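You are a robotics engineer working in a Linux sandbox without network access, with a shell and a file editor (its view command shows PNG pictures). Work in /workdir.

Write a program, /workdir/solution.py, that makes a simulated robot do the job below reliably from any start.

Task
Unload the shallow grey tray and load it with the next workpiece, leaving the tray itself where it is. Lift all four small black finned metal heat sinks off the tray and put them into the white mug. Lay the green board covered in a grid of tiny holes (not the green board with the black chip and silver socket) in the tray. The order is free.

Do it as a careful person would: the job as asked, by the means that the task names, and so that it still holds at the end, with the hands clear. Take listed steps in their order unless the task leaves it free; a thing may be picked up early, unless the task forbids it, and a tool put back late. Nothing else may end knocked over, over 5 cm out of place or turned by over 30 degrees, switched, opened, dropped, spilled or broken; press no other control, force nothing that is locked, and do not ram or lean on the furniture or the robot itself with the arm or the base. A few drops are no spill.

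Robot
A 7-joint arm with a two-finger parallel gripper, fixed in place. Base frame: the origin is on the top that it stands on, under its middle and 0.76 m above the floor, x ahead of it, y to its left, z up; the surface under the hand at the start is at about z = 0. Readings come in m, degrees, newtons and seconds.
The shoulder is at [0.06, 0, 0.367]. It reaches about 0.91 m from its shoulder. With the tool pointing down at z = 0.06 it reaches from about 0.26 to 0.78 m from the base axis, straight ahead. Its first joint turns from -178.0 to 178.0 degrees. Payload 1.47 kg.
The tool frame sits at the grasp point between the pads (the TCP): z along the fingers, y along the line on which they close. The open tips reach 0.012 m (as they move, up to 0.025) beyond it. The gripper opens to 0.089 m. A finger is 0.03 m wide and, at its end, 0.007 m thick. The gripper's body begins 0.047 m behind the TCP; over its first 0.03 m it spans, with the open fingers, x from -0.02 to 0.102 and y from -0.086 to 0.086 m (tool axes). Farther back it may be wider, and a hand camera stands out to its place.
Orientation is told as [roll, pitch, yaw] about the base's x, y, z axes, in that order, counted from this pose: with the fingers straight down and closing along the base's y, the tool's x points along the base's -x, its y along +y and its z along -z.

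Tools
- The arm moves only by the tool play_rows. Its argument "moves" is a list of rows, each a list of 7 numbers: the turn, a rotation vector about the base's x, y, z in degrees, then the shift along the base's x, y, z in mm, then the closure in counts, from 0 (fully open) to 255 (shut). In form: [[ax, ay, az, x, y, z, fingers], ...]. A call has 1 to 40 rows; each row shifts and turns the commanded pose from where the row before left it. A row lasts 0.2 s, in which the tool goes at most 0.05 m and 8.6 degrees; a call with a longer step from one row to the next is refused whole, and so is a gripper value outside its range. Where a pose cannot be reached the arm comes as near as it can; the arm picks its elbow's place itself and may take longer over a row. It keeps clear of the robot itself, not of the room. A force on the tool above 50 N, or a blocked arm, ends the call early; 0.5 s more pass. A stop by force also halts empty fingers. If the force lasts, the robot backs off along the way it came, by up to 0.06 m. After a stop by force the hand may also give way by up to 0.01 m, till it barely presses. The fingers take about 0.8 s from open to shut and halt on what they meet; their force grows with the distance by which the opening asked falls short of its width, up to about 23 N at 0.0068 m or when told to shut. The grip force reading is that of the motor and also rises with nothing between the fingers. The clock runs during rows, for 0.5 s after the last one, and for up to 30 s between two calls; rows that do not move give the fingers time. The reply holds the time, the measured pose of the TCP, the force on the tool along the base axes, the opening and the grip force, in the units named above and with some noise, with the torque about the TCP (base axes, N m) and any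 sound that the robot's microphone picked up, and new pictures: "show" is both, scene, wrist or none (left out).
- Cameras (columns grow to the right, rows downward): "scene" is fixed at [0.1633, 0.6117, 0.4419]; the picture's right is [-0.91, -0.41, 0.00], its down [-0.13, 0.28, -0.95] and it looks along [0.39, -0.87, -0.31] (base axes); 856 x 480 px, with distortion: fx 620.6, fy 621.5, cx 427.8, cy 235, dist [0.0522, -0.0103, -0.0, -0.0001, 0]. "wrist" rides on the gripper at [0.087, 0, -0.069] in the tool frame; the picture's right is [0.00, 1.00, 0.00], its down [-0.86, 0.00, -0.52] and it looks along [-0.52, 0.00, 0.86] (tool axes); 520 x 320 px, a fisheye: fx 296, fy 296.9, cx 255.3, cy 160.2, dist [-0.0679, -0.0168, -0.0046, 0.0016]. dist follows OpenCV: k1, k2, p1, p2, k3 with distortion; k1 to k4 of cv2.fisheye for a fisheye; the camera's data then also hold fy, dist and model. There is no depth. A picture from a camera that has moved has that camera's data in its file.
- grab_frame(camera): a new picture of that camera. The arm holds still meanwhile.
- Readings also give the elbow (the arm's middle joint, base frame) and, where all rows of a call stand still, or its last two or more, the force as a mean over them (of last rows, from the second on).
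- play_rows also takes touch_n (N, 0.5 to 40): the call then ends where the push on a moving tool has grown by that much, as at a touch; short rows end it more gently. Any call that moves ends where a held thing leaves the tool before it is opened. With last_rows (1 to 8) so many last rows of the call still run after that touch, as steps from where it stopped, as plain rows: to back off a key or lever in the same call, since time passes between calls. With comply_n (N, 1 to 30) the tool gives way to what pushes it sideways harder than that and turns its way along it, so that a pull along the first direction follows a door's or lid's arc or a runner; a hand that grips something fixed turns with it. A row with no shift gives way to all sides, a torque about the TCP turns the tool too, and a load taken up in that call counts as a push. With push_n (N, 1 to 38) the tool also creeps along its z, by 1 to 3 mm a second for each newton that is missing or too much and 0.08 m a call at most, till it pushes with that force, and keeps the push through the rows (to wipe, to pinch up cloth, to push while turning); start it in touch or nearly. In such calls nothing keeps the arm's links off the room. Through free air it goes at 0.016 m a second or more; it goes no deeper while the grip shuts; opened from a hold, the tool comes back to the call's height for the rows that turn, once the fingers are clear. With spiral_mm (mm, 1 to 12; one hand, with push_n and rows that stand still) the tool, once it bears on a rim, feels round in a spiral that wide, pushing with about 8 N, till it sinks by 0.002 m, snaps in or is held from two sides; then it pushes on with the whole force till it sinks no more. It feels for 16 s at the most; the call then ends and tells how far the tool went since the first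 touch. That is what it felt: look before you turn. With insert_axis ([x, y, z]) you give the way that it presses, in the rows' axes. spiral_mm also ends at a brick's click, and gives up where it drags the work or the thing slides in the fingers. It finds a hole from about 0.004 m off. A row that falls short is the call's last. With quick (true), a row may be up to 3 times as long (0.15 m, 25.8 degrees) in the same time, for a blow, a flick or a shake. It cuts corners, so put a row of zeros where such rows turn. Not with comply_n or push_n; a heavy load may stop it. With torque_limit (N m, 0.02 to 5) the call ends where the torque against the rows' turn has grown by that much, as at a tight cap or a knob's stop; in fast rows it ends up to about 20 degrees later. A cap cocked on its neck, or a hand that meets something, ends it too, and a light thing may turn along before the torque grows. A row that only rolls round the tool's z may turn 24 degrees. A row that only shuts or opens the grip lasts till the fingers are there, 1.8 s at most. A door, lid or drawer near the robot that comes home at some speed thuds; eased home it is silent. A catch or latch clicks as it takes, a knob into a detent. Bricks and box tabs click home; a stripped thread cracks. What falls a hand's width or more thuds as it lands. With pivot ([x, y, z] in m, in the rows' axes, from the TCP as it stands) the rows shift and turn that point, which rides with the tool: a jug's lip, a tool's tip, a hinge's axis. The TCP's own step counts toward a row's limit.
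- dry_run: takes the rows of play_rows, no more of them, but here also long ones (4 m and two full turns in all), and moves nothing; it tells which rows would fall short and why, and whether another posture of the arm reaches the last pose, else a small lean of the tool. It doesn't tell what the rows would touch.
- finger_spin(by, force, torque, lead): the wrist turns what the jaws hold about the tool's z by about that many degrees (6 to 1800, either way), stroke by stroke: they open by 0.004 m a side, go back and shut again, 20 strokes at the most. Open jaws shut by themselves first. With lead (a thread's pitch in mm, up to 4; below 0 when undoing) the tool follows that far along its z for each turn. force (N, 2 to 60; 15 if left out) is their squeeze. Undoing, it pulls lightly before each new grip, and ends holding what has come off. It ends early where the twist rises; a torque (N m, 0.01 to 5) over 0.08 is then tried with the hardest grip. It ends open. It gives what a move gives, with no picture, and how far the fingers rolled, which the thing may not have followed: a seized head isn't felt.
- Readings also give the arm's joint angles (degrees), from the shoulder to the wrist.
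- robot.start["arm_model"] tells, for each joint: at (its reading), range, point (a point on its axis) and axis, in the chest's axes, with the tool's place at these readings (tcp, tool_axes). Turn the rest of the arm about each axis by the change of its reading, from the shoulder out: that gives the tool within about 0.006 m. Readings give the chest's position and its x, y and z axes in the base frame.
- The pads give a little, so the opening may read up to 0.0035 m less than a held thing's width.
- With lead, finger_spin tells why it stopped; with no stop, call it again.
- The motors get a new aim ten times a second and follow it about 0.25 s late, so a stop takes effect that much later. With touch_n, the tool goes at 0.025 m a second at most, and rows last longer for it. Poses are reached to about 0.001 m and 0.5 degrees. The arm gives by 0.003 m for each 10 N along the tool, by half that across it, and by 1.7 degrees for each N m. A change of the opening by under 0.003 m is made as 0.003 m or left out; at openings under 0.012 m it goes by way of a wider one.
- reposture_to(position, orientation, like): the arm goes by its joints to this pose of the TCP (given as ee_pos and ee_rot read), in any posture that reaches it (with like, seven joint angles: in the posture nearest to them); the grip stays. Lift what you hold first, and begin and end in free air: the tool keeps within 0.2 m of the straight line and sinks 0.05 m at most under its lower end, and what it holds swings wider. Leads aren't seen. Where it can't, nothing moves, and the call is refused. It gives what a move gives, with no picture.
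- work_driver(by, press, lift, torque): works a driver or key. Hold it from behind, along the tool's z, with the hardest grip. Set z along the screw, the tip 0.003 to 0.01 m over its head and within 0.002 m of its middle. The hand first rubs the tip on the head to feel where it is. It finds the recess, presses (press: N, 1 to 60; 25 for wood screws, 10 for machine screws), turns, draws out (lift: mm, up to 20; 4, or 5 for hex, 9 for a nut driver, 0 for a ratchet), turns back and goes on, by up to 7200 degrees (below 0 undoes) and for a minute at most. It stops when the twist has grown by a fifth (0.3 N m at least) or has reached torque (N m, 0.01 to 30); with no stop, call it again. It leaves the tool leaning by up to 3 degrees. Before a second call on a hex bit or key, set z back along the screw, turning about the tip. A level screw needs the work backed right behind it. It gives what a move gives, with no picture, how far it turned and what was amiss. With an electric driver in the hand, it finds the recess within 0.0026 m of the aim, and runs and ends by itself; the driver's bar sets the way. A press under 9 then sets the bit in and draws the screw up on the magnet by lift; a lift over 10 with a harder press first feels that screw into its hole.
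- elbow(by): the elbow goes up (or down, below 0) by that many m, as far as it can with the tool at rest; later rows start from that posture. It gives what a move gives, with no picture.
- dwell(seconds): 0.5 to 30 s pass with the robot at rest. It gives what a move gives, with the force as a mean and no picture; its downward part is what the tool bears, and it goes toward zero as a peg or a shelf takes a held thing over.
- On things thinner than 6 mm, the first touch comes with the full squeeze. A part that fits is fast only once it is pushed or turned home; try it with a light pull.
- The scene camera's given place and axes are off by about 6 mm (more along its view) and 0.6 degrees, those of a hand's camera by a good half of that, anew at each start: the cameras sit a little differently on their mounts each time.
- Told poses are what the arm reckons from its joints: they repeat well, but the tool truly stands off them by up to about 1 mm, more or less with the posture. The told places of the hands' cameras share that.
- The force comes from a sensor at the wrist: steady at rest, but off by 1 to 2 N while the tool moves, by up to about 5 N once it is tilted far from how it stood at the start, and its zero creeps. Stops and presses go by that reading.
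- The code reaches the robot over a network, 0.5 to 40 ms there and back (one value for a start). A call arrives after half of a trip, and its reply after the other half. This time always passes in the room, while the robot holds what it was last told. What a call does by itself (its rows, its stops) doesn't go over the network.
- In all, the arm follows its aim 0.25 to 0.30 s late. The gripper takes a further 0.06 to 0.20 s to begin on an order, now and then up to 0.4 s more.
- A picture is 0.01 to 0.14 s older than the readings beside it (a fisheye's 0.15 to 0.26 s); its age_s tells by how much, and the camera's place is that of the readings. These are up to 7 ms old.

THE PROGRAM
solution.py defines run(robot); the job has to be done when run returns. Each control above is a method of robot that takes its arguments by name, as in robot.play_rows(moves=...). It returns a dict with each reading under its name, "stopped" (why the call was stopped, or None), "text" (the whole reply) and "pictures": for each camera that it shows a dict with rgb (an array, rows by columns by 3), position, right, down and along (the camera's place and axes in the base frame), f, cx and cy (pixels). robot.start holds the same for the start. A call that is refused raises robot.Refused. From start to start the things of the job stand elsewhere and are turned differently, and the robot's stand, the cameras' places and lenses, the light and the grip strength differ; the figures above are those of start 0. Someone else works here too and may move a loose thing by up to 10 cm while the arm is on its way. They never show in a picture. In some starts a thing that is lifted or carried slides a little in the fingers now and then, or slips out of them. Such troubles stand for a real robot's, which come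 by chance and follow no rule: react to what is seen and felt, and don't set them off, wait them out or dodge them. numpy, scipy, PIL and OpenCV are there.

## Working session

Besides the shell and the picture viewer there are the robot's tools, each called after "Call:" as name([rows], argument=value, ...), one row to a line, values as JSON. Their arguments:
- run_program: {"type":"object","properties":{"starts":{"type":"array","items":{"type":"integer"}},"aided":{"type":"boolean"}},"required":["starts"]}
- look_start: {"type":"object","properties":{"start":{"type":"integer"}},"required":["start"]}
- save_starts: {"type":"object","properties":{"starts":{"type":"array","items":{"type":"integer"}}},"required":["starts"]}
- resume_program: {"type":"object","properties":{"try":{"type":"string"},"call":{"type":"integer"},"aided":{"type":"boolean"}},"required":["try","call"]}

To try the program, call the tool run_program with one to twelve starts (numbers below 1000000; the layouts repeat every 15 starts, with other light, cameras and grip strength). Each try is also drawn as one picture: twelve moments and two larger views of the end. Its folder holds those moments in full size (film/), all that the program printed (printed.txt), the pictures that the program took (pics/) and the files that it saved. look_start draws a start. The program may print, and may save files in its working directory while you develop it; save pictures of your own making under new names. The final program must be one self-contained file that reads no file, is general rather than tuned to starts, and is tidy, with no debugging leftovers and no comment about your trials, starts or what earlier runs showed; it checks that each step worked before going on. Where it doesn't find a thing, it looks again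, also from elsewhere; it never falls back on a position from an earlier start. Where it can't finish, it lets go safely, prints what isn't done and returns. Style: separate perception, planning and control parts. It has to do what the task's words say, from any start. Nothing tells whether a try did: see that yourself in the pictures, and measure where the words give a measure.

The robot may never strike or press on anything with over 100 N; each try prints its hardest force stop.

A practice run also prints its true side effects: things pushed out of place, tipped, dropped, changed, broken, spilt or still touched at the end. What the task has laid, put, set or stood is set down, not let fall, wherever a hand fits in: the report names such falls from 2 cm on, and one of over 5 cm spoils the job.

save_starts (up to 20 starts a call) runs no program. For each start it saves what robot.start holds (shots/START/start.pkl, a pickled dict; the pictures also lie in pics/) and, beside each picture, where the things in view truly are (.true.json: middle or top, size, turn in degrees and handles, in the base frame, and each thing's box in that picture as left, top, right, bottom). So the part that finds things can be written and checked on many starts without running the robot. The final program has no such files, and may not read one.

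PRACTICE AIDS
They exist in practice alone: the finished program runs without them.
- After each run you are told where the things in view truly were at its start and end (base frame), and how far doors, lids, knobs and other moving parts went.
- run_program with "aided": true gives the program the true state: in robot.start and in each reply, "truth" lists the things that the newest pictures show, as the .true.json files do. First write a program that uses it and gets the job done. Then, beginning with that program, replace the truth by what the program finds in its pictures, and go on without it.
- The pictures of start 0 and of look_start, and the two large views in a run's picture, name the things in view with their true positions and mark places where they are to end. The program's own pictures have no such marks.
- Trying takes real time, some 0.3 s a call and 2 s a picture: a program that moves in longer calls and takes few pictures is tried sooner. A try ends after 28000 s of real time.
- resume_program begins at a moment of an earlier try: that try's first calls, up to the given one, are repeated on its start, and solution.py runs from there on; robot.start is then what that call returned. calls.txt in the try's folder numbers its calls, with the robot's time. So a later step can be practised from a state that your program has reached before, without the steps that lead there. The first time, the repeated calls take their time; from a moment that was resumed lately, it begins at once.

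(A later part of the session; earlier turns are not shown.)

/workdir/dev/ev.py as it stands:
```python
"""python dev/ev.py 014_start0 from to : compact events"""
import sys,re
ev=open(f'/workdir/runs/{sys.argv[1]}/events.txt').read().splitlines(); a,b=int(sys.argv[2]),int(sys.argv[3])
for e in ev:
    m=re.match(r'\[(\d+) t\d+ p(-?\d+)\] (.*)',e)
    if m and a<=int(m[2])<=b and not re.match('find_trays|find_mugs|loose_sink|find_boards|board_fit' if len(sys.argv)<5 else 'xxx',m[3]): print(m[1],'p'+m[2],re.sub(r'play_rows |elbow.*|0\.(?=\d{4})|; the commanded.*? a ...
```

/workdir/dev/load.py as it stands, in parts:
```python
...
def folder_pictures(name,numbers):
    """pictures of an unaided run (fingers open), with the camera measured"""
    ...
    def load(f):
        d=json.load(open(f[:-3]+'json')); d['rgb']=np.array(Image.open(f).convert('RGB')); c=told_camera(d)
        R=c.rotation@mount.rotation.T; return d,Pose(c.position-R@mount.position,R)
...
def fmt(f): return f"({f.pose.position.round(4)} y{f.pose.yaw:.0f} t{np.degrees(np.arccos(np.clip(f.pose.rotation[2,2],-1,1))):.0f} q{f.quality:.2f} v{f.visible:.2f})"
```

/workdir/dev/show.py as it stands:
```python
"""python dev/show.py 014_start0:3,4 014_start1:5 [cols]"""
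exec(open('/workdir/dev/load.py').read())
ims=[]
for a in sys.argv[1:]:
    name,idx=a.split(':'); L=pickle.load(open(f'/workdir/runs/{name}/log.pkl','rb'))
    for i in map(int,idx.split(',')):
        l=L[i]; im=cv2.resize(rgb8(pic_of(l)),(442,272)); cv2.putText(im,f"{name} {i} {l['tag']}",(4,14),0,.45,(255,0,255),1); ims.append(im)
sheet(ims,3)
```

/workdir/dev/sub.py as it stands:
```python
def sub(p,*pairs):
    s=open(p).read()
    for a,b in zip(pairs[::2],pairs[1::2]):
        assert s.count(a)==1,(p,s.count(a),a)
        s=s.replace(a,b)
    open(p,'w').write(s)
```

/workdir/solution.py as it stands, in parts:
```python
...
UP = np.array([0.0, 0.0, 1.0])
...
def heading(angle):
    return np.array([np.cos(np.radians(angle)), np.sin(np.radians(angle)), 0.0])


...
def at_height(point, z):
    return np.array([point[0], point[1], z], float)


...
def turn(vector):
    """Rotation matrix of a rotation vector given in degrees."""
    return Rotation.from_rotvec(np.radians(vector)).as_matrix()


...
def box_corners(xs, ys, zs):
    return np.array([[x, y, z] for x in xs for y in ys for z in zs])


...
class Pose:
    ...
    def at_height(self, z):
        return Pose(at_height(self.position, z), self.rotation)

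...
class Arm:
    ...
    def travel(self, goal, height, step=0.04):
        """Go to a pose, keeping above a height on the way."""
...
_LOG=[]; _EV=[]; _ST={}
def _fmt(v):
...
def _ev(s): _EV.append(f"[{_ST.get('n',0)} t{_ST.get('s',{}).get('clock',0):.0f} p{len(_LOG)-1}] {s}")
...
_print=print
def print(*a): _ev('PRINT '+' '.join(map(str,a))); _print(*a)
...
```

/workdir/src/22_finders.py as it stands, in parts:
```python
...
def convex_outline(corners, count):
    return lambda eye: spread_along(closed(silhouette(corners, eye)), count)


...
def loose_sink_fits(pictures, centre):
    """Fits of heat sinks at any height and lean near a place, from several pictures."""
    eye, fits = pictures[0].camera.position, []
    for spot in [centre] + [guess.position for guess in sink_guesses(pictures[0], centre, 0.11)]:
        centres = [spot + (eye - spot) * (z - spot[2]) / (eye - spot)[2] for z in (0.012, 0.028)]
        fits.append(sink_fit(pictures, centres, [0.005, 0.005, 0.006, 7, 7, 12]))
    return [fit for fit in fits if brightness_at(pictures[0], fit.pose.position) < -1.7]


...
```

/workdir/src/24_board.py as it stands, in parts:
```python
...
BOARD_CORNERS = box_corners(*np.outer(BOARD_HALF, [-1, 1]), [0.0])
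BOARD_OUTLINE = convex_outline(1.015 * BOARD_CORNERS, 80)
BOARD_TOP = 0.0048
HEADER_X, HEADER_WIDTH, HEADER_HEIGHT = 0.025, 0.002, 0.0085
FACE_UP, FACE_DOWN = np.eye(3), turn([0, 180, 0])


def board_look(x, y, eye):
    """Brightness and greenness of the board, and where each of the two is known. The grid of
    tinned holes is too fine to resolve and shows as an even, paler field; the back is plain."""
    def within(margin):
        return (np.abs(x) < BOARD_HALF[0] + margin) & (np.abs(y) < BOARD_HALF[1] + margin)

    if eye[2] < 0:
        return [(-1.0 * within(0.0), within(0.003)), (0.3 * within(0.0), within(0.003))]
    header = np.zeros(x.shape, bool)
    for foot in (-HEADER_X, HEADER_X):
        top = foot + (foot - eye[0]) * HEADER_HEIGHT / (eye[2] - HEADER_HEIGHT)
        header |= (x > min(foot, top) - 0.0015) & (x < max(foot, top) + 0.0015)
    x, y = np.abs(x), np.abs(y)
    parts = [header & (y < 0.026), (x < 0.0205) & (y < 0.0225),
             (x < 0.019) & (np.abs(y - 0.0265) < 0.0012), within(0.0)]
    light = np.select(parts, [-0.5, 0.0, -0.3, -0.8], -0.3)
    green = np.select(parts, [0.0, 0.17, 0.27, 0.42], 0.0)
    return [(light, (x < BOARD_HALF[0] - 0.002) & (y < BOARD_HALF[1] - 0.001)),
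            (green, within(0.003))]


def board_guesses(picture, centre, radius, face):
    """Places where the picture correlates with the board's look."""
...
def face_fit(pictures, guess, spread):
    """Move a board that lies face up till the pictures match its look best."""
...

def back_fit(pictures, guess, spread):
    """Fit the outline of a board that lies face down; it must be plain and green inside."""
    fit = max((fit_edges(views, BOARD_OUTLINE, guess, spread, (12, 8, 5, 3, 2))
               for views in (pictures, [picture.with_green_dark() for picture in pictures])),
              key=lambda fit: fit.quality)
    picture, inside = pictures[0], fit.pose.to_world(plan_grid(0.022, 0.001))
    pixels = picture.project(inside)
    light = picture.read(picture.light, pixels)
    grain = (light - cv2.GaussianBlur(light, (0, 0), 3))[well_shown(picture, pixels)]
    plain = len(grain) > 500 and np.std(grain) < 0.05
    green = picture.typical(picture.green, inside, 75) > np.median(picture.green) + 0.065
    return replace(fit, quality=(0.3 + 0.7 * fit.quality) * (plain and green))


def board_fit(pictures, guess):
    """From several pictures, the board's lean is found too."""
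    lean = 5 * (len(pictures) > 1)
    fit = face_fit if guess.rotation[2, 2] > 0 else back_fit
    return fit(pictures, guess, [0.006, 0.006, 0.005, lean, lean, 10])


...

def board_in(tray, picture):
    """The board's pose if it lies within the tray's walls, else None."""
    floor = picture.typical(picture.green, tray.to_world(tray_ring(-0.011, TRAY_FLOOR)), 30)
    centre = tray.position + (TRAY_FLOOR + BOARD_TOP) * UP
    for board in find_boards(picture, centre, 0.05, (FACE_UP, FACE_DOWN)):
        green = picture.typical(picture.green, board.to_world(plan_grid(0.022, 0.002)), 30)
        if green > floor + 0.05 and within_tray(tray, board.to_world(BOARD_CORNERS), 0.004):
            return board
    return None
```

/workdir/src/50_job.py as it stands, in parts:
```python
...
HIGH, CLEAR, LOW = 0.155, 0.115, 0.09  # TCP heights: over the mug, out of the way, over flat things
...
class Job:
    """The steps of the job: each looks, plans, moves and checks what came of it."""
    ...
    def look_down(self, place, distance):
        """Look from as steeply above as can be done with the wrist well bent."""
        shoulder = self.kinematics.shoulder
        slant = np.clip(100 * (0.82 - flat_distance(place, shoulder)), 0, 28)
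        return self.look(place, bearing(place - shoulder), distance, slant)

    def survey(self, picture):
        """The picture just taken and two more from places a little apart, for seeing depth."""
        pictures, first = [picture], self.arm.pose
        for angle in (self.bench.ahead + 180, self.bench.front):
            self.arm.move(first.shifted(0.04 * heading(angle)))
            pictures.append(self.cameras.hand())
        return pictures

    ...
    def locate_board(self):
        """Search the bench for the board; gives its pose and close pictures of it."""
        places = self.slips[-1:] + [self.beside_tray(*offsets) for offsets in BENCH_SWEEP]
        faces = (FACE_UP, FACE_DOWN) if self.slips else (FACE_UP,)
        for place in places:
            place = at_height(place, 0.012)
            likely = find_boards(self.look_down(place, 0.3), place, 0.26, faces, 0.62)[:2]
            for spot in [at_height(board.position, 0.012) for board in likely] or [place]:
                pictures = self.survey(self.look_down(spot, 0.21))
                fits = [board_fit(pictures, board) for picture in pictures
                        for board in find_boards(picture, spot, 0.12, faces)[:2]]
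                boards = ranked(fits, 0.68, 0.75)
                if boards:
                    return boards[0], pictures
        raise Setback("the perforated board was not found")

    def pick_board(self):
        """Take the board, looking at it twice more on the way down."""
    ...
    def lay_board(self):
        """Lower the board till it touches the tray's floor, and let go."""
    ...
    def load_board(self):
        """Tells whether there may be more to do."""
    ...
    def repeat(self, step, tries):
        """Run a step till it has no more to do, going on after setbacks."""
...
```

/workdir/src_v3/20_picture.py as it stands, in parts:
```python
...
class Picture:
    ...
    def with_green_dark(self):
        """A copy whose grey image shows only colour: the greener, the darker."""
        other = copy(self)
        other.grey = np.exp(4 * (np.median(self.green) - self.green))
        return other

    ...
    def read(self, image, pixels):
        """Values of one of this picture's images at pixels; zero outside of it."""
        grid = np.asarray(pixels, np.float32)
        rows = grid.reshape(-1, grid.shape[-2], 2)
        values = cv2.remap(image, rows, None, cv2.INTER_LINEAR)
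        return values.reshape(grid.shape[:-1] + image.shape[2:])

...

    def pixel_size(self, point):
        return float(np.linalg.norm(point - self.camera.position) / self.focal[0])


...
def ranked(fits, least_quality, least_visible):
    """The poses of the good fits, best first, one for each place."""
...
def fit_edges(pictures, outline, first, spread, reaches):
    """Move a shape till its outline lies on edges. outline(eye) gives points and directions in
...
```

View /tmp/c.png

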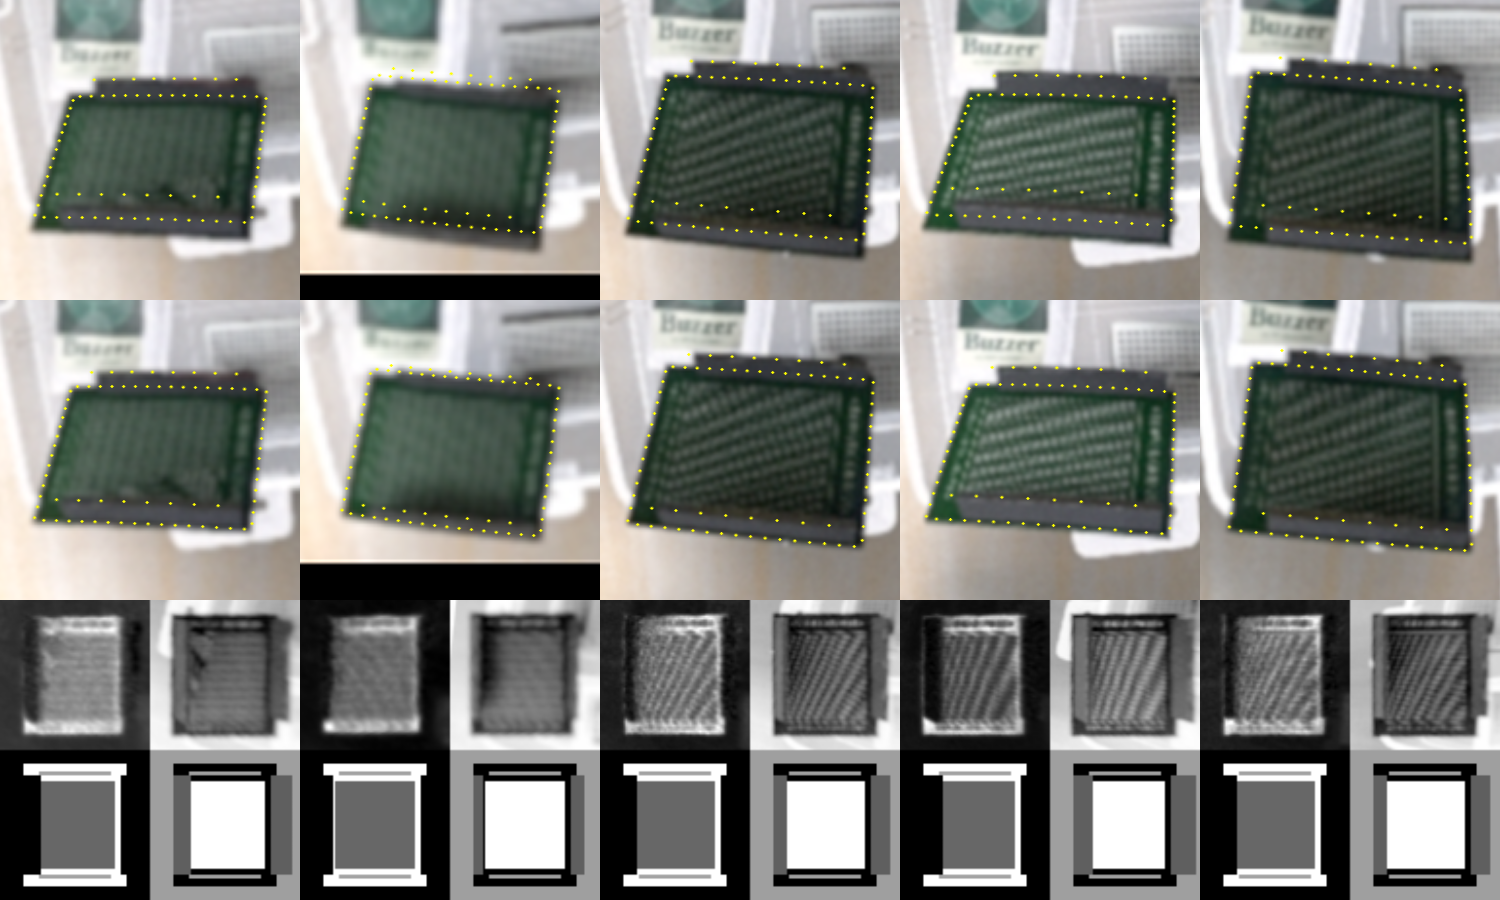

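```bash
cd /workdir && cat > /tmp/e.py <<'EOF'
import sys; sys.path.insert(0,'dev')
from sub import sub
sub('src/24_board.py',
'''BOARD_OUTLINE = convex_outline(1.015 * BOARD_CORNERS, 80)
BOARD_TOP = 0.0048
HEADER_X, HEADER_WIDTH, HEADER_HEIGHT = 0.025, 0.002, 0.0085
''','''BOARD_TOP = 0.0048
HEADER_X, HEADER_WIDTH, HEADER_HEIGHT = 0.025, 0.002, 0.0085
BOARD_OUTLINE = convex_outline(np.r_[1.015 * BOARD_CORNERS, BOARD_CORNERS - 0.0016 * UP,
                                     box_corners(*[(-0.026, 0.026)] * 2, [HEADER_HEIGHT])], 80)
''',
'''def back_fit(pictures, guess, spread):
    """Fit the outline of a board that lies face down; it must be plain and green inside."""
    fit = max((fit_edges(views, BOARD_OUTLINE, guess, spread, (12, 8, 5, 3, 2))
               for views in (pictures, [picture.with_green_dark() for picture in pictures])),
              key=lambda fit: fit.quality)
''','''def outline_fit(pictures, guess, spread):
    """Fit the board's silhouette, as darker or else as greener than what is behind it."""
    return max((fit_edges(views, BOARD_OUTLINE, guess, spread, (12, 8, 5, 3, 2))
                for views in (pictures, [picture.with_green_dark() for picture in pictures])),
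               key=lambda fit: fit.quality)


def back_fit(pictures, guess, spread):
    """Fit the outline of a board that lies face down; it must be plain and green inside."""
    fit = outline_fit(pictures, guess, spread)
''',
'''    """From several pictures, the board's lean is found too."""
    lean = 5 * (len(pictures) > 1)
    fit = face_fit if guess.rotation[2, 2] > 0 else back_fit
    return fit(pictures, guess, [0.006, 0.006, 0.005, lean, lean, 10])
''','''    """From several pictures, the board's lean is found too. Seen aslant, its silhouette tells
    its pose better than its look does."""
    lean = 5 * (len(pictures) > 1)
    spread = [0.006, 0.006, 0.005, lean, lean, 10]
    if guess.rotation[2, 2] < 0:
        return back_fit(pictures, guess, spread)
    fit = face_fit(pictures, guess, spread)
    if leans(guess):
        outline = outline_fit(pictures, guess, spread)
        if leans(outline.pose) and outline.quality > 0.7:
            return replace(outline, quality=(fit.quality + outline.quality) / 2)
    return fit
''',
'''def board_look(x, y, eye):
''','''def leans(board):
    return abs(board.rotation[2, 2]) < 0.95


def board_look(x, y, eye):
''',
'''def board_in(tray, picture):
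''','''def leaning_board_fits(pictures, centre):
    """Fits of a board that leans on something near a place, from several pictures."""
    fits = []
    for level in board_guesses(pictures[0], centre, 0.1, FACE_UP)[:6]:
        middle = pictures[0].raised(level.position, 0.028)
        for face, angle in product((FACE_UP, FACE_DOWN), range(0, 360, 90)):
            guess = Pose(middle, turn(45 * heading(level.yaw + angle)) @ level.rotation @ face)
            fits.append(outline_fit(pictures, guess, [0.006, 0.006, 0.006, 10, 10, 10]))
    return [board_fit(pictures, fit.pose) for fit in sorted(fits, key=lambda f: -f.quality)[:4]]


def board_in(tray, picture):
''')
sub('src/20_picture.py',
'''    def pixel_size(self, point):
''','''    def raised(self, point, z):
        """The place at another height that this picture shows at the same pixel."""
        ray = self.camera.position - point
        return point + ray * (z - point[2]) / ray[2]

    def pixel_size(self, point):
''')
sub('src/22_finders.py',
'''    eye, fits = pictures[0].camera.position, []
''','''    fits = []
''',
'''[spot + (eye - spot) * (z - spot[2]) / (eye - spot)[2] for z in (0.012, 0.028)]''','''[pictures[0].raised(spot, z) for z in (0.012, 0.028)]''')
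sub('src/50_job.py',
'''                boards = ranked(fits, 0.68, 0.75)
''','''                if self.slips:
                    fits += leaning_board_fits(pictures, spot)
                boards = ranked(fits, 0.68, 0.75)
''')
EOF
python /tmp/e.py; cat > /tmp/q.py <<'EOF'
exec(open('/workdir/dev/load.py').read())
P=folder_pictures('019_start124',[195,198,201]); t=time.time()
for f in leaning_board_fits(P,np.array([0.66,0,0.012])): print(fmt(f))
print(time.time()-t)
EOF
python /tmp/q.py
cat > dev/loop.py <<'EOF'
# ---- drop loop ----
_pb=Job.pick_board
def _pb2(s):
    _pb(s); _ST.setdefault('lift',s.arm.pose)
Job.pick_board=_pb2
def _true_board():
    for l in _LOG[::-1]:
        for t in l['truth'] or []:
            if 'perforated' in t['name']: return t
def _run(robot):
    job=Job(robot); job.repeat(job.prepare,3); job.repeat(job.unload_one,18); job.repeat(job.load_board,3)
    rng=np.random.default_rng(int(abs(robot.start['pictures']['scene']['position'][0])*1e6)+_SEED)
    for k in range(_CYCLES):
        if job.laid_board is None or job.laid_board.rotation[2,2]<0: break
        first=[True]
        def step():
            if first:
                first.clear(); job.laid_board=None; job.slips=[job.tray.position]; job.pick_board(); job.slips=[]
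                job.arm.travel(_ST['lift'],LOW,0.025); _ST['drop']=rng.uniform(0.0,0.40); _ev(f'CYCLE {k}')
                job.lay_board(); return True
            return job.load_board()
        n=len(_LOG); job.repeat(step,5)
        T=[t for l in _LOG[n+6:] if l['tag']=='locate_board' for t in l['truth'] if 'perforated' in t['name']]
        _ev(f"RESULT {k} landed {T[0]['centre'] if T else None} tilt {T[0].get('tilt') if T else None} -> {_fmt(job.laid_board)} pictures {n}..{len(_LOG)-1}")
        if job.laid_board is None:
            t=_true_board(); place=at_height(t['centre'],0.012); job.look_down(place,0.3); job.survey(job.look_down(place,0.21))
EOF
cat > dev/loop.sh <<'EOF'
#!/bin/bash
cd /workdir; dev/inject.sh "()" "()" $2 >/dev/null; echo "_CYCLES=$1" >> solution.py; cat dev/loop.py >> solution.py; echo 'def _print(*a): pass' >> solution.py;  python -c "import ast;ast.parse(open('solution.py').read())"
EOF
chmod +x dev/loop.sh; dev/loop.sh 6 1
```

```text
([ 0.658 -0.052  0.013] y24 t89 q0.32 v0.98)
([ 0.664 -0.055  0.004] y-2 t129 q0.00 v1.00)
([ 0.658 -0.05   0.03 ] y156 t59 q0.55 v0.97)
([ 0.665 -0.059  0.019] y90 t142 q0.00 v1.00)
2.684239387512207
```

```bash
cd /workdir && cat > /tmp/q.py <<'EOF'
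exec(open('/workdir/dev/load.py').read())
P=folder_pictures('019_start124',[195,198,201]); t=time.time()
for level in board_guesses(P[0],np.array([0.66,0,0.012]),0.1,FACE_UP):
    middle = P[0].raised(level.position, 0.028)
    F=[outline_fit(P,Pose(middle, turn(45 * heading(level.yaw + angle)) @ level.rotation @ face), [0.006, 0.006, 0.006, 10, 10, 10]) for face, angle in product((FACE_UP, FACE_DOWN), range(0, 360, 90))]
    print(level.position,round(level.yaw),*[fmt(f) for f in sorted(F,key=lambda f:-f.quality)[:2]])
print(time.time()-t)
EOF
python /tmp/q.py
```

```text
[ 0.656 -0.058  0.012] 170 ([ 0.666 -0.054  0.013] y-2 t131 q0.42 v1.00) ([ 0.666 -0.055  0.032] y175 t38 q0.38 v1.00)
[ 0.656 -0.058  0.012] -100 ([ 0.664 -0.058  0.022] y-74 t48 q0.42 v1.00) ([ 0.666 -0.059  0.021] y88 t140 q0.38 v1.00)
[0.752 0.072 0.012] 0 ([0.745 0.066 0.044] y6 t47 q0.31 v0.56) ([0.746 0.065 0.027] y-174 t132 q0.26 v0.59)
[0.752 0.072 0.012] 90 ([0.749 0.066 0.042] y-86 t149 q0.31 v0.53) ([0.745 0.07  0.027] y95 t33 q0.28 v0.58)
[0.672 0.052 0.012] 160 ([0.681 0.051 0.029] y-13 t123 q0.25 v1.00) ([0.675 0.052 0.027] y168 t58 q0.23 v1.00)
[0.672 0.052 0.012] -110 ([0.678 0.046 0.025] y73 t114 q0.26 v1.00) ([0.675 0.048 0.02 ] y-107 t66 q0.26 v1.00)
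[ 0.662 -0.002  0.012] 170 ([ 0.67  -0.002  0.031] y167 t51 q0.92 v1.00) ([ 0.672 -0.002  0.03 ] y-12 t135 q0.79 v1.00)
[ 0.662 -0.002  0.012] -100 ([ 0.661 -0.01   0.013] y89 t164 q0.65 v1.00) ([ 0.673 -0.004  0.035] y-90 t64 q0.63 v1.00)
[ 0.602 -0.018  0.012] 90 ([ 0.622 -0.012  0.045] y92 t23 q0.28 v0.90) ([ 0.608 -0.024  0.027] y78 t20 q0.27 v0.91)
[ 0.602 -0.018  0.012] 180 ([ 0.605 -0.02   0.018] y-5 t153 q0.45 v0.94) ([ 0.605 -0.017  0.016] y174 t17 q0.35 v0.93)
[ 0.662 -0.002  0.012] 170 ([ 0.67  -0.002  0.031] y167 t51 q0.92 v1.00) ([ 0.672 -0.002  0.03 ] y-12 t135 q0.79 v1.00)
[ 0.662 -0.002  0.012] -100 ([ 0.661 -0.01   0.013] y89 t164 q0.65 v1.00) ([ 0.673 -0.004  0.035] y-90 t64 q0.63 v1.00)
[0.672 0.052 0.012] 160 ([0.681 0.051 0.029] y-13 t123 q0.25 v1.00) ([0.675 0.052 0.027] y168 t58 q0.23 v1.00)
[0.672 0.052 0.012] -110 ([0.678 0.046 0.025] y73 t114 q0.26 v1.00) ([0.675 0.048 0.02 ] y-107 t66 q0.26 v1.00)
2.232630968093872
```

```bash
cd /workdir && sed -i 's/for level in board_guesses(pictures\[0\], centre, 0.1, FACE_UP)\[:6\]:/for level in board_guesses(pictures[0], centre, 0.1, FACE_UP):/' src/24_board.py && cat > /tmp/q.py <<'EOF'
exec(open('/workdir/dev/load.py').read())
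P=folder_pictures('019_start124',[195,198,201]); t=time.time()
for f in leaning_board_fits(P,np.array([0.66,0,0.012])): print(fmt(f))
print(time.time()-t)
EOF
python /tmp/q.py; dev/loop.sh 6 1
```

```text
([ 0.67  -0.002  0.031] y167 t51 q0.81 v1.00)
([ 0.67  -0.002  0.031] y167 t51 q0.81 v1.00)
([ 0.672 -0.002  0.03 ] y-12 t134 q0.00 v1.00)
([ 0.672 -0.002  0.03 ] y-12 t134 q0.00 v1.00)
3.2961974143981934
```

Call:
run_program(starts=[200,201,202,203,204,210], aided=true)

```text
start 200: the program ran to its end; ended at 846 s after 532 calls; force stops 0; side effects: none; picture: runs/021_start200/film.png
truly, at the start (base frame, m): heat sink middle [0.309, 0.37, 0.012], turned -135.0 degrees; mug middle [0.611, 0.231, 0.048], turned 15.0 degrees; heat sink middle [0.334, 0.345, 0.012], turned -135.0 degrees; heat sink middle [0.359, 0.32, 0.012], turned -135.0 degrees; heat sink middle [0.384, 0.295, 0.012], turned -135.0 degrees; perforated prototyping board middle [0.613, 0.585, 0.013], turned -126.0 degrees; grey battery tray top [0.346, 0.332, 0.003], turned -45.0 degrees; lamp head middle [0.816, 0.354, 0.336], turned to -0.0 degrees (shut 0.0, open 50.0); battery holder bag middle [0.496, 0.319, 0.008], turned 58.0 degrees; laptop lid middle [0.523, -0.038, 0.138], turned to 106.0 degrees (shut 0.0, open 125.0); 220 ohm resistor bag middle [0.605, 0.322, 0.02], turned -86.0 degrees; 1 kilohm resistor bag middle [0.618, 0.332, 0.017], turned -45.0 degrees; usb lead bag middle [0.593, 0.414, 0.027], turned -128.0 degrees; grey battery tray middle [0.346, 0.332, 0.006], turned -45.0 degrees; jumper wire bag middle [0.568, 0.43, 0.023], turned -128.0 degrees; white mini breadboard middle [0.484, 0.425, 0.006], turned -131.0 degrees
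truly, at the end (base frame, m): mug middle [0.611, 0.231, 0.048], turned 15.0 degrees; heat sink middle [0.594, 0.228, 0.063], turned -130.0 degrees; perforated prototyping board middle [0.353, 0.332, 0.011], turned -135.0 degrees; grey battery tray top [0.346, 0.337, 0.003], turned -45.0 degrees; grey battery tray middle [0.346, 0.337, 0.006], turned -45.0 degrees; battery holder bag middle [0.496, 0.319, 0.008], turned 58.0 degrees; buzzer bag middle [0.452, 0.456, 0.006], turned -46.0 degrees; white mini breadboard middle [0.484, 0.424, 0.006], turned -131.0 degrees; blue case latch middle [0.448, 0.52, 0.036], turned to 24.0 degrees (shut 0.0, open 168.0); clear parts case middle [0.493, 0.473, 0.019], turned -128.0 degrees; jumper wire bag middle [0.569, 0.43, 0.023], turned -128.0 degrees; tilt sensor bag middle [0.504, 0.499, 0.004], turned 130.0 degrees; push button bag middle [0.499, 0.533, 0.006], turned -22.0 degrees; usb lead bag middle [0.593, 0.413, 0.027], turned -128.0 degrees; parts case lid middle [0.592, 0.408, 0.015], turned to 191.4 degrees (shut 0.0, open 194.0); micro servo bag middle [0.594, 0.448, 0.032], turned -46.0 degrees
truly, parts that move: lamp head turns from 0 (shut) to 50 (open) degrees: -0 at the start, -0 to -0 on the way, -0 at the end; laptop lid turns from 0 (shut) to 125 (open) degrees: 106 at the start, 106 to 106 on the way, 106 at the end; blue case latch turns from 0 (shut) to 168 (open) degrees: 24 at the start, 24 to 24 on the way, 24 at the end; parts case lid turns from 0 (shut) to 194 (open) degrees: 191.4 at the start, 191.4 to 191.4 on the way, 191.4 at the end; brown box flap turns from 0 (shut) to 150 (open) degrees: -0 at the start, -0 to -0 on the way, -0 at the end

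start 201: the program ran to its end; ended at 1117 s after 697 calls; force stops 0; side effects: none; picture: runs/021_start201/film.png
truly, at the start (base frame, m): heat sink middle [0.53, 0.043, 0.012], turned -180.0 degrees; mug middle [0.646, -0.269, 0.048], turned -30.0 degrees; heat sink middle [0.53, 0.008, 0.012], turned -180.0 degrees; heat sink middle [0.53, -0.028, 0.012], turned -180.0 degrees; heat sink middle [0.53, -0.063, 0.012], turned -180.0 degrees; perforated prototyping board middle [0.897, -0.02, 0.013], turned -171.0 degrees; grey battery tray top [0.53, -0.01, 0.003], turned -90.0 degrees
truly, at the end (base frame, m): mug middle [0.645, -0.268, 0.048], turned -29.0 degrees; heat sink middle [0.629, -0.258, 0.063], turned 179.0 degrees; perforated prototyping board middle [0.525, 0.001, 0.011], turned 2.0 degrees; grey battery tray top [0.53, -0.001, 0.003], turned -88.0 degrees; grey battery tray middle [0.53, -0.001, 0.006], turned -88.0 degrees; battery holder bag middle [0.627, -0.126, 0.008], turned 13.0 degrees; buzzer bag middle [0.704, 0.013, 0.006], turned -91.0 degrees; white mini breadboard middle [0.699, -0.041, 0.006], turned -178.0 degrees; blue case latch middle [0.744, 0.051, 0.036], turned to 24.0 degrees (shut 0.0, open 168.0); clear parts case middle [0.74, -0.013, 0.019], turned -175.0 degrees; tilt sensor bag middle [0.766, -0.004, 0.004], turned 84.0 degrees; jumper wire bag middle [0.762, -0.107, 0.021], turned -176.0 degrees; push button bag middle [0.792, 0.021, 0.006], turned -58.0 degrees; parts case lid middle [0.761, -0.13, 0.015], turned to 191.4 degrees (shut 0.0, open 194.0); usb lead bag middle [0.766, -0.136, 0.025], turned -173.0 degrees; 220 ohm resistor bag middle [0.707, -0.201, 0.02], turned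 -132.0 degrees
truly, parts that move: blue case latch turns from 0 (shut) to 168 (open) degrees: 24 at the start, 24 to 24 on the way, 24 at the end; parts case lid turns from 0 (shut) to 194 (open) degrees: 191.4 at the start, 191.4 to 191.4 on the way, 191.4 at the end; brown box flap turns from 0 (shut) to 150 (open) degrees: -0 at the start, -0 to -0 on the way, -0 at the end

start 202: the program ran to its end; ended at 916 s after 570 calls; force stops 0; side effects: controller board was pushed out of place; picture: runs/021_start202/film.png
truly, at the start (base frame, m): heat sink middle [0.309, 0.37, 0.012], turned -135.0 degrees; mug middle [0.611, 0.231, 0.048], turned 15.0 degrees; heat sink middle [0.334, 0.345, 0.012], turned -135.0 degrees; heat sink middle [0.359, 0.32, 0.012], turned -135.0 degrees; heat sink middle [0.384, 0.295, 0.012], turned -135.0 degrees; perforated prototyping board middle [0.613, 0.585, 0.013], turned -126.0 degrees; grey battery tray top [0.346, 0.332, 0.003], turned -45.0 degrees; lamp head middle [0.816, 0.354, 0.336], turned to -0.0 degrees (shut 0.0, open 50.0); laptop lid middle [0.523, -0.038, 0.138], turned to 106.0 degrees (shut 0.0, open 125.0); battery holder bag middle [0.496, 0.319, 0.008], turned 58.0 degrees; 220 ohm resistor bag middle [0.605, 0.322, 0.02], turned -86.0 degrees; usb lead bag middle [0.593, 0.414, 0.027], turned -128.0 degrees; 1 kilohm resistor bag middle [0.618, 0.332, 0.017], turned -45.0 degrees; grey battery tray middle [0.346, 0.332, 0.006], turned -45.0 degrees; jumper wire bag middle [0.568, 0.43, 0.023], turned -128.0 degrees; white mini breadboard middle [0.484, 0.425, 0.006], turned -131.0 degrees
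truly, at the end (base frame, m): mug middle [0.611, 0.231, 0.048], turned 15.0 degrees; heat sink middle [0.59, 0.226, 0.063], turned -130.0 degrees; perforated prototyping board middle [0.344, 0.33, 0.011], turned -134.0 degrees; grey battery tray top [0.347, 0.333, 0.003], turned -45.0 degrees; grey battery tray middle [0.347, 0.333, 0.006], turned -45.0 degrees; green controller board middle [0.283, 0.419, 0.006], turned -135.0 degrees; battery holder bag middle [0.496, 0.319, 0.008], turned 58.0 degrees; buzzer bag middle [0.445, 0.46, 0.006], turned -39.0 degrees; white mini breadboard middle [0.483, 0.422, 0.006], turned -131.0 degrees; blue case latch middle [0.447, 0.519, 0.036], turned to 24.0 degrees (shut 0.0, open 168.0); clear parts case middle [0.491, 0.472, 0.019], turned -128.0 degrees; jumper wire bag middle [0.568, 0.43, 0.023], turned -128.0 degrees; tilt sensor bag middle [0.503, 0.498, 0.004], turned 131.0 degrees; usb lead bag middle [0.593, 0.413, 0.026], turned -127.0 degrees; push button bag middle [0.503, 0.533, 0.006], turned -4.0 degrees; parts case lid middle [0.591, 0.407, 0.015], turned to 191.4 degrees (shut 0.0, open 194.0)
truly, parts that move: lamp head turns from 0 (shut) to 50 (open) degrees: -0 at the start, -0 to -0 on the way, -0 at the end; laptop lid turns from 0 (shut) to 125 (open) degrees: 106 at the start, 106 to 106 on the way, 106 at the end; blue case latch turns from 0 (shut) to 168 (open) degrees: 24 at the start, 24 to 24 on the way, 24 at the end; parts case lid turns from 0 (shut) to 194 (open) degrees: 191.4 at the start, 191.4 to 191.4 on the way, 191.4 at the end; brown box flap turns from 0 (shut) to 150 (open) degrees: -0 at the start, -0 to -0 on the way, -0 at the end; enter key slides from 0 (shut) to 2 (open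) mm: -0 at the start, -0 to -0 on the way, -0 at the end

start 203: the program ran to its end; ended at 543 s after 350 calls; force stops 0; side effects: none; picture: runs/021_start203/film.png
truly, at the start (base frame, m): heat sink middle [0.53, 0.043, 0.012], turned 180.0 degrees; mug middle [0.645, -0.269, 0.048], turned -30.0 degrees; heat sink middle [0.53, 0.008, 0.012], turned 180.0 degrees; heat sink middle [0.53, -0.028, 0.012], turned 180.0 degrees; heat sink middle [0.53, -0.063, 0.012], turned 180.0 degrees; perforated prototyping board middle [0.897, -0.021, 0.013], turned -172.0 degrees; grey battery tray top [0.53, -0.01, 0.003], turned -90.0 degrees; laptop lid middle [0.393, -0.397, 0.138], turned to 106.0 degrees (shut 0.0, open 125.0); enter key middle [0.279, -0.247, 0.022], slid to -0.0 (shut 0.0, open 0.002); black laptop middle [0.401, -0.242, 0.011], turned -134.0 degrees; laptop power button middle [0.264, -0.33, 0.022], slid to -0.0 (shut 0.0, open 0.002); transistor bag middle [0.15, -0.207, 0.005]; laptop charger mains plug middle [0.17, -0.453, 0.1], turned 180.0 degrees; board power switch middle [0.057, -0.241, 0.022], slid to 0.0 (shut 0.0, open 0.012); red usb stick middle [0.184, -0.366, 0.004], turned -165.0 degrees
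truly, at the end (base frame, m): mug middle [0.645, -0.269, 0.048], turned -30.0 degrees; perforated prototyping board middle [0.863, -0.005, 0.016], turned 174.0 degrees; grey battery tray top [0.534, -0.01, 0.003], turned -89.0 degrees; green controller board middle [0.848, 0.049, 0.006], turned 178.0 degrees; temperature sensor bag middle [0.797, -0.008, 0.006], turned 33.0 degrees; push button bag middle [0.777, 0.019, 0.006], turned -50.0 degrees; blue case latch middle [0.729, 0.05, 0.036], turned to 24.0 degrees (shut 0.0, open 168.0); pink foam pad middle [0.88, -0.026, 0.004], turned -179.0 degrees; light sensor bag middle [0.797, -0.035, 0.004], turned 7.0 degrees; tilt sensor bag middle [0.755, -0.004, 0.004], turned 87.0 degrees; lilac locker card middle [0.875, -0.038, 0.0], turned 88.0 degrees; clear parts case middle [0.728, -0.015, 0.019], turned -172.0 degrees; micro servo bag middle [0.785, -0.103, 0.032], turned -90.0 degrees; brown box flap middle [0.966, 0.039, 0.013], turned to -0.0 degrees (shut 0.0, open 150.0); buzzer bag middle [0.702, 0.01, 0.006], turned -86.0 degrees; brown board box middle [0.966, -0.014, 0.013], turned -179.0 degrees
truly, parts that move: laptop lid turns from 0 (shut) to 125 (open) degrees: 106 at the start, 106 to 106 on the way, 106 at the end; enter key slides from 0 (shut) to 2 (open) mm: -0 at the start, -0 to -0 on the way, -0 at the end; laptop power button slides from 0 (shut) to 2 (open) mm: -0 at the start, -0 to -0 on the way, -0 at the end; board power switch slides from 0 (shut) to 12 (open) mm: 0 at the start, 0 to 0 on the way, 0 at the end; blue case latch turns from 0 (shut) to 168 (open) degrees: 24 at the start, 24 to 24 on the way, 24 at the end; parts case lid turns from 0 (shut) to 194 (open) degrees: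 191.4 at the start, 191.4 to 191.4 on the way, 191.4 at the end; brown box flap turns from 0 (shut) to 150 (open) degrees: -0 at the start, -0 to -0 on the way, -0 at the end

start 204: the program ran to its end; ended at 436 s after 285 calls; force stops 0; side effects: none; picture: runs/021_start204/film.png
truly, at the start (base frame, m): heat sink middle [0.309, 0.37, 0.012], turned -135.0 degrees; mug middle [0.611, 0.231, 0.048], turned 15.0 degrees; heat sink middle [0.334, 0.345, 0.012], turned -135.0 degrees; heat sink middle [0.359, 0.32, 0.012], turned -135.0 degrees; heat sink middle [0.384, 0.295, 0.012], turned -135.0 degrees; perforated prototyping board middle [0.614, 0.585, 0.013], turned -126.0 degrees; grey battery tray top [0.346, 0.332, 0.003], turned -45.0 degrees; usb lead bag middle [0.593, 0.413, 0.027], turned -128.0 degrees; jumper wire bag middle [0.569, 0.43, 0.023], turned -128.0 degrees; micro servo bag middle [0.594, 0.448, 0.032], turned -46.0 degrees; parts case lid middle [0.592, 0.407, 0.015], turned to 191.4 degrees (shut 0.0, open 194.0); white mini breadboard middle [0.485, 0.424, 0.006], turned -132.0 degrees; 220 ohm resistor bag middle [0.605, 0.322, 0.02], turned -86.0 degrees; battery holder bag middle [0.496, 0.319, 0.008], turned 58.0 degrees; clear parts case middle [0.493, 0.473, 0.019], turned -128.0 degrees; 1 kilohm resistor bag middle [0.618, 0.332, 0.017], turned -45.0 degrees
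truly, at the end (base frame, m): mug middle [0.611, 0.231, 0.048], turned 15.0 degrees; heat sink middle [0.592, 0.227, 0.063], turned -130.0 degrees; perforated prototyping board middle [0.343, 0.332, 0.011], turned 44.0 degrees; grey battery tray top [0.346, 0.332, 0.003], turned -45.0 degrees; grey battery tray middle [0.346, 0.332, 0.006], turned -45.0 degrees; battery holder bag middle [0.496, 0.319, 0.008], turned 58.0 degrees; white mini breadboard middle [0.485, 0.425, 0.006], turned -132.0 degrees; buzzer bag middle [0.456, 0.472, 0.006], turned -42.0 degrees; blue case latch middle [0.449, 0.52, 0.036], turned to 24.0 degrees (shut 0.0, open 168.0); clear parts case middle [0.493, 0.473, 0.019], turned -128.0 degrees; tilt sensor bag middle [0.504, 0.499, 0.004], turned 131.0 degrees; jumper wire bag middle [0.569, 0.43, 0.023], turned -128.0 degrees; push button bag middle [0.495, 0.529, 0.006], turned -25.0 degrees; usb lead bag middle [0.593, 0.413, 0.027], turned -128.0 degrees; parts case lid middle [0.592, 0.407, 0.015], turned to 191.4 degrees (shut 0.0, open 194.0); micro servo bag middle [0.594, 0.448, 0.032], turned -46.0 degrees
truly, parts that move: parts case lid turns from 0 (shut) to 194 (open) degrees: 191.4 at the start, 191.4 to 191.4 on the way, 191.4 at the end; blue case latch turns from 0 (shut) to 168 (open) degrees: 24 at the start, 24 to 24 on the way, 24 at the end; brown box flap turns from 0 (shut) to 150 (open) degrees: -0 at the start, -0 to -0 on the way, -0 at the end

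start 210: the program ran to its end; ended at 1153 s after 917 calls; force stops 0; side effects: none; picture: runs/021_start210/film.png
truly, at the start (base frame, m): heat sink middle [0.43, 0.043, 0.012], turned 180.0 degrees; mug middle [0.546, -0.269, 0.048], turned -30.0 degrees; heat sink middle [0.43, 0.008, 0.012], turned 180.0 degrees; heat sink middle [0.43, -0.028, 0.012], turned 180.0 degrees; heat sink middle [0.438, -0.069, 0.012], turned 176.0 degrees; perforated prototyping board middle [0.797, -0.02, 0.013], turned -171.0 degrees; grey battery tray top [0.43, -0.01, 0.003], turned -90.0 degrees; notebook middle [0.44, -0.35, 0.565], turned -176.0 degrees; laptop lid middle [0.293, -0.397, 0.138], turned to 106.0 degrees (shut 0.0, open 125.0); torch middle [0.2, -0.32, 0.58], turned -170.0 degrees; black laptop middle [0.301, -0.242, 0.011], turned -134.0 degrees; enter key middle [0.18, -0.247, 0.022], slid to -0.0 (shut 0.0, open 0.002); battery holder bag middle [0.526, -0.125, 0.008], turned 13.0 degrees; grey battery tray middle [0.43, -0.01, 0.006], turned -90.0 degrees; laptop power button middle [0.164, -0.33, 0.022], slid to -0.0 (shut 0.0, open 0.002); charger barrel plug middle [0.517, -0.333, 0.005], turned 178.0 degrees
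truly, at the end (base frame, m): heat sink middle [0.421, 0.043, 0.012], turned 179.0 degrees; mug middle [0.546, -0.269, 0.048], turned -30.0 degrees; heat sink middle [0.423, 0.007, 0.012], turned 179.0 degrees; heat sink middle [0.431, -0.07, 0.012], turned 177.0 degrees; perforated prototyping board middle [0.417, -0.011, 0.018], turned -2.0 degrees; grey battery tray top [0.418, -0.012, 0.003], turned -91.0 degrees; grey battery tray middle [0.418, -0.012, 0.006], turned -91.0 degrees; battery holder bag middle [0.526, -0.125, 0.008], turned 13.0 degrees; white mini breadboard middle [0.593, -0.041, 0.006], turned -177.0 degrees; buzzer bag middle [0.616, 0.015, 0.006], turned -94.0 degrees; blue case latch middle [0.635, 0.052, 0.036], turned to 24.0 degrees (shut 0.0, open 168.0); clear parts case middle [0.633, -0.013, 0.019], turned -173.0 degrees; jumper wire bag middle [0.656, -0.097, 0.023], turned -173.0 degrees; tilt sensor bag middle [0.662, -0.003, 0.004], turned 88.0 degrees; usb lead bag middle [0.662, -0.126, 0.027], turned -173.0 degrees; parts case lid middle [0.656, -0.129, 0.015], turned to 191.4 degrees (shut 0.0, open 194.0)
truly, parts that move: laptop lid turns from 0 (shut) to 125 (open) degrees: 106 at the start, 106 to 106 on the way, 106 at the end; enter key slides from 0 (shut) to 2 (open) mm: -0 at the start, -0 to -0 on the way, -0 at the end; laptop power button slides from 0 (shut) to 2 (open) mm: -0 at the start, -0 to -0 on the way, -0 at the end; blue case latch turns from 0 (shut) to 168 (open) degrees: 24 at the start, 24 to 24 on the way, 24 at the end; parts case lid turns from 0 (shut) to 194 (open) degrees: 191.4 at the start, 191.4 to 191.4 on the way, 191.4 at the end; brown box flap turns from 0 (shut) to 150 (open) degrees: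 -0 at the start, -0 to -0 on the way, -0 at the end
```

```bash
cd /workdir && for d in runs/021_*; do echo $d; grep -h "RESULT\|PRINT\|Error" $d/events.txt | grep -v "slipped" | cut -c1-170; done
```

```text
runs/021_start200
[220 t335 p46] RESULT 0 landed [0.51, 0.497, 0.015] tilt 10 -> P(0.3472,0.3359,0.0096 y45 t0) pictures 32..46
[256 t393 p54] RESULT 1 landed None tilt None -> P(0.3449,0.3317,0.0101 y45 t0) pictures 47..54
[325 t508 p69] RESULT 2 landed [0.522, 0.5, 0.015] tilt 8 -> P(0.3503,0.3352,0.0102 y44 t0) pictures 55..69
[394 t620 p84] RESULT 3 landed [0.486, 0.472, 0.015] tilt 7 -> P(0.3490,0.3379,0.0088 y45 t0) pictures 70..84
[463 t733 p99] RESULT 4 landed [0.342, 0.326, 0.015] tilt 8 -> P(0.3484,0.3413,0.0091 y43 t0) pictures 85..99
[532 t846 p114] RESULT 5 landed [0.36, 0.355, 0.016] tilt 11 -> P(0.3532,0.3341,0.0099 y45 t0) pictures 100..114
runs/021_start201
[216 t334 p45] RESULT 0 landed [0.888, -0.019, 0.013] tilt 0 -> P(0.5303,-0.0114,0.0151 y-1 t0) pictures 31..45
[275 t430 p58] PRINT Setback: the grasp missed.
[306 t483 p65] PRINT Setback: the grasp missed.
[348 t555 p74] RESULT 1 landed [0.903, -0.005, 0.016] tilt 6 -> P(0.5319,-0.0139,0.0160 y-1 t0) pictures 46..74
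[419 t674 p89] RESULT 2 landed [0.619, -0.013, 0.019] tilt 28 -> P(0.5329,-0.0118,0.0137 y0 t0) pictures 75..89
[492 t793 p104] RESULT 3 landed [0.779, -0.026, 0.014] tilt 7 -> P(0.5345,-0.0156,0.0154 y0 t0) pictures 90..104
[585 t946 p124] PRINT Setback: the grasp missed.
[627 t1009 p133] RESULT 4 landed [0.607, -0.027, 0.007] tilt 0 -> P(0.5319,-0.0132,0.0129 y-1 t0) pictures 105..133
[697 t1117 p148] RESULT 5 landed [0.571, -0.023, 0.009] tilt 175 -> P(0.5267,0.0019,0.0187 y2 t0) pictures 134..148
runs/021_start202
[247 t378 p52] RESULT 0 landed [0.592, 0.554, 0.011] tilt 10 -> P(0.3486,0.3311,0.0150 y44 t0) pictures 31..52
[315 t489 p67] RESULT 1 landed [0.5, 0.501, 0.015] tilt 9 -> P(0.3489,0.3311,0.0153 y44 t0) pictures 53..67
[398 t626 p85] RESULT 2 landed [0.576, 0.563, 0.02] tilt 29 -> P(0.3535,0.3386,0.0167 y44 t0) pictures 68..85
[467 t742 p100] RESULT 3 landed [0.481, 0.47, 0.015] tilt 8 -> P(0.3487,0.3286,0.0145 y44 t0) pictures 86..100
[537 t858 p115] RESULT 4 landed [0.524, 0.491, 0.013] tilt 7 -> P(0.3480,0.3299,0.0140 y45 t0) pictures 101..115
[570 t916 p122] RESULT 5 landed None tilt None -> P(0.3448,0.3314,0.0143 y46 t0) pictures 116..122
runs/021_start203
[91 t136 p18] PRINT Setback: the heat sink is no longer where it was seen.
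[189 t278 p39] RESULT 0 landed None tilt None -> P(0.5415,-0.0029,0.0126 y-1 t0) pictures 33..39
[247 t379 p52] PRINT Setback: the grasp missed.
[277 t430 p59] PRINT Setback: the grasp missed.
[307 t480 p66] PRINT Setback: the grasp missed.
[337 t531 p73] PRINT Setback: the grasp missed.
[337 t531 p73] RESULT 1 landed [0.866, -0.008, 0.016] tilt 5 -> None pictures 40..73
runs/021_start204
[215 t324 p45] RESULT 0 landed [0.542, 0.523, 0.029] tilt 40 -> P(0.3489,0.3306,0.0153 y45 t0) pictures 31..45
[285 t436 p60] RESULT 1 landed [0.603, 0.592, 0.013] tilt 180 -> P(0.3437,0.3322,0.0186 y44 t0) pictures 46..60
runs/021_start210
[50 t59 p16] PRINT Setback: the mug was not found under the hand.
[96 t119 p28] PRINT Setback: the mug was not found under the hand.
[153 t185 p43] PRINT Setback: the mug was not found under the hand.
[208 t254 p58] PRINT Setback: the mug was not found under the hand.
[264 t322 p73] PRINT Setback: the mug was not found under the hand.
[294 t364 p78] PRINT Setback: the grasp missed.
[345 t420 p93] PRINT Setback: the mug was not found under the hand.
[402 t488 p108] PRINT Setback: the mug was not found under the hand.
[458 t554 p123] PRINT Setback: the mug was not found under the hand.
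[514 t619 p138] PRINT Setback: the mug was not found under the hand.
[544 t662 p143] PRINT Setback: the grasp missed.
[592 t717 p158] PRINT Setback: the mug was not found under the hand.
[622 t759 p163] PRINT Setback: the grasp missed.
[644 t789 p168] PRINT Setback: the heat sink is no longer where it was seen.
[669 t823 p173] PRINT Setback: the grasp missed.
[695 t859 p178] PRINT Setback: the grasp missed.
[747 t914 p193] PRINT Setback: the mug was not found under the hand.
[803 t979 p208] PRINT Setback: the mug was not found under the hand.
[917 t1153 p232] RESULT 0 landed [0.619, -0.008, 0.017] tilt 179 -> P(0.4178,-0.0115,0.0233 y-2 t0) pictures 218..232
```

```bash
cd /workdir && python dev/ev.py 021_start210 0 16 all | head -40; python dev/show.py 021_start210:4,5,7,8,9,10
```

```text
1 p0 find_trays -> [P(4396,-0270,0043 y91 t0)]
4 p1 find_trays -> [P(4335,-0112,0022 y90 t0)]
6 p1 reposture_to  at [ 0.46  -0.011  0.16 ] o=0888 
8 p2 find_trays -> [P(4328,-0100,0010 y90 t0)]
11 p3 camera_shift -> [-0009  0023  0017]
12 p4 find_mugs -> [P(5450,-2860,0025 y0 t0) P(5565,-3100,-0059 y0 t0)]
15 p5 find_trays -> [P(4297,-0094,0000 y90 t0)]
15 p5 sinks_on -> [P(4379,-0686,0115 y-5 t0) P(4300,0431,0115 y1 t0) P(4301,-0282,0115 y-0 t0) P(4299,0081,0115 y1 t0)]
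15 p5 untried -> G(P(4300,0431,0316 y91 t0) o0.037 c-1.12)
19 p5 feel -> 0005
21 p6 sink_seen_again -> P(4314,0459,0115 y-0 t0)
22 p6 feel -> 0003
23 p6 grip -> True o=0232
28 p7 find_mugs -> []
30 p8 find_mugs -> [P(5447,-2856,0027 y0 t0)]
33 p9 find_mugs -> []
35 p10 find_mugs -> [P(5446,-2854,0028 y0 t0) P(5564,-3094,-0062 y0 t0)]
38 p11 find_mugs -> []
40 p12 find_mugs -> [P(5447,-2852,0029 y0 t0)]
43 p13 find_mugs -> []
45 p14 find_mugs -> [P(5448,-2856,0028 y0 t0)]
48 p15 find_mugs -> []
50 p16 find_mugs -> [P(5449,-2859,0027 y0 t0) P(5562,-3094,-0059 y0 t0)]
50 p16 PRINT Setback: the mug was not found under the hand.
53 p16 stopped in row 16: the force on the tool changed by as much as was ask at [0.43  0.044 0.032] o=0227 
53 p16 feel -> 0050
59 p16 reposture_to  at [ 0.456 -0.009  0.159] o=0888 
```

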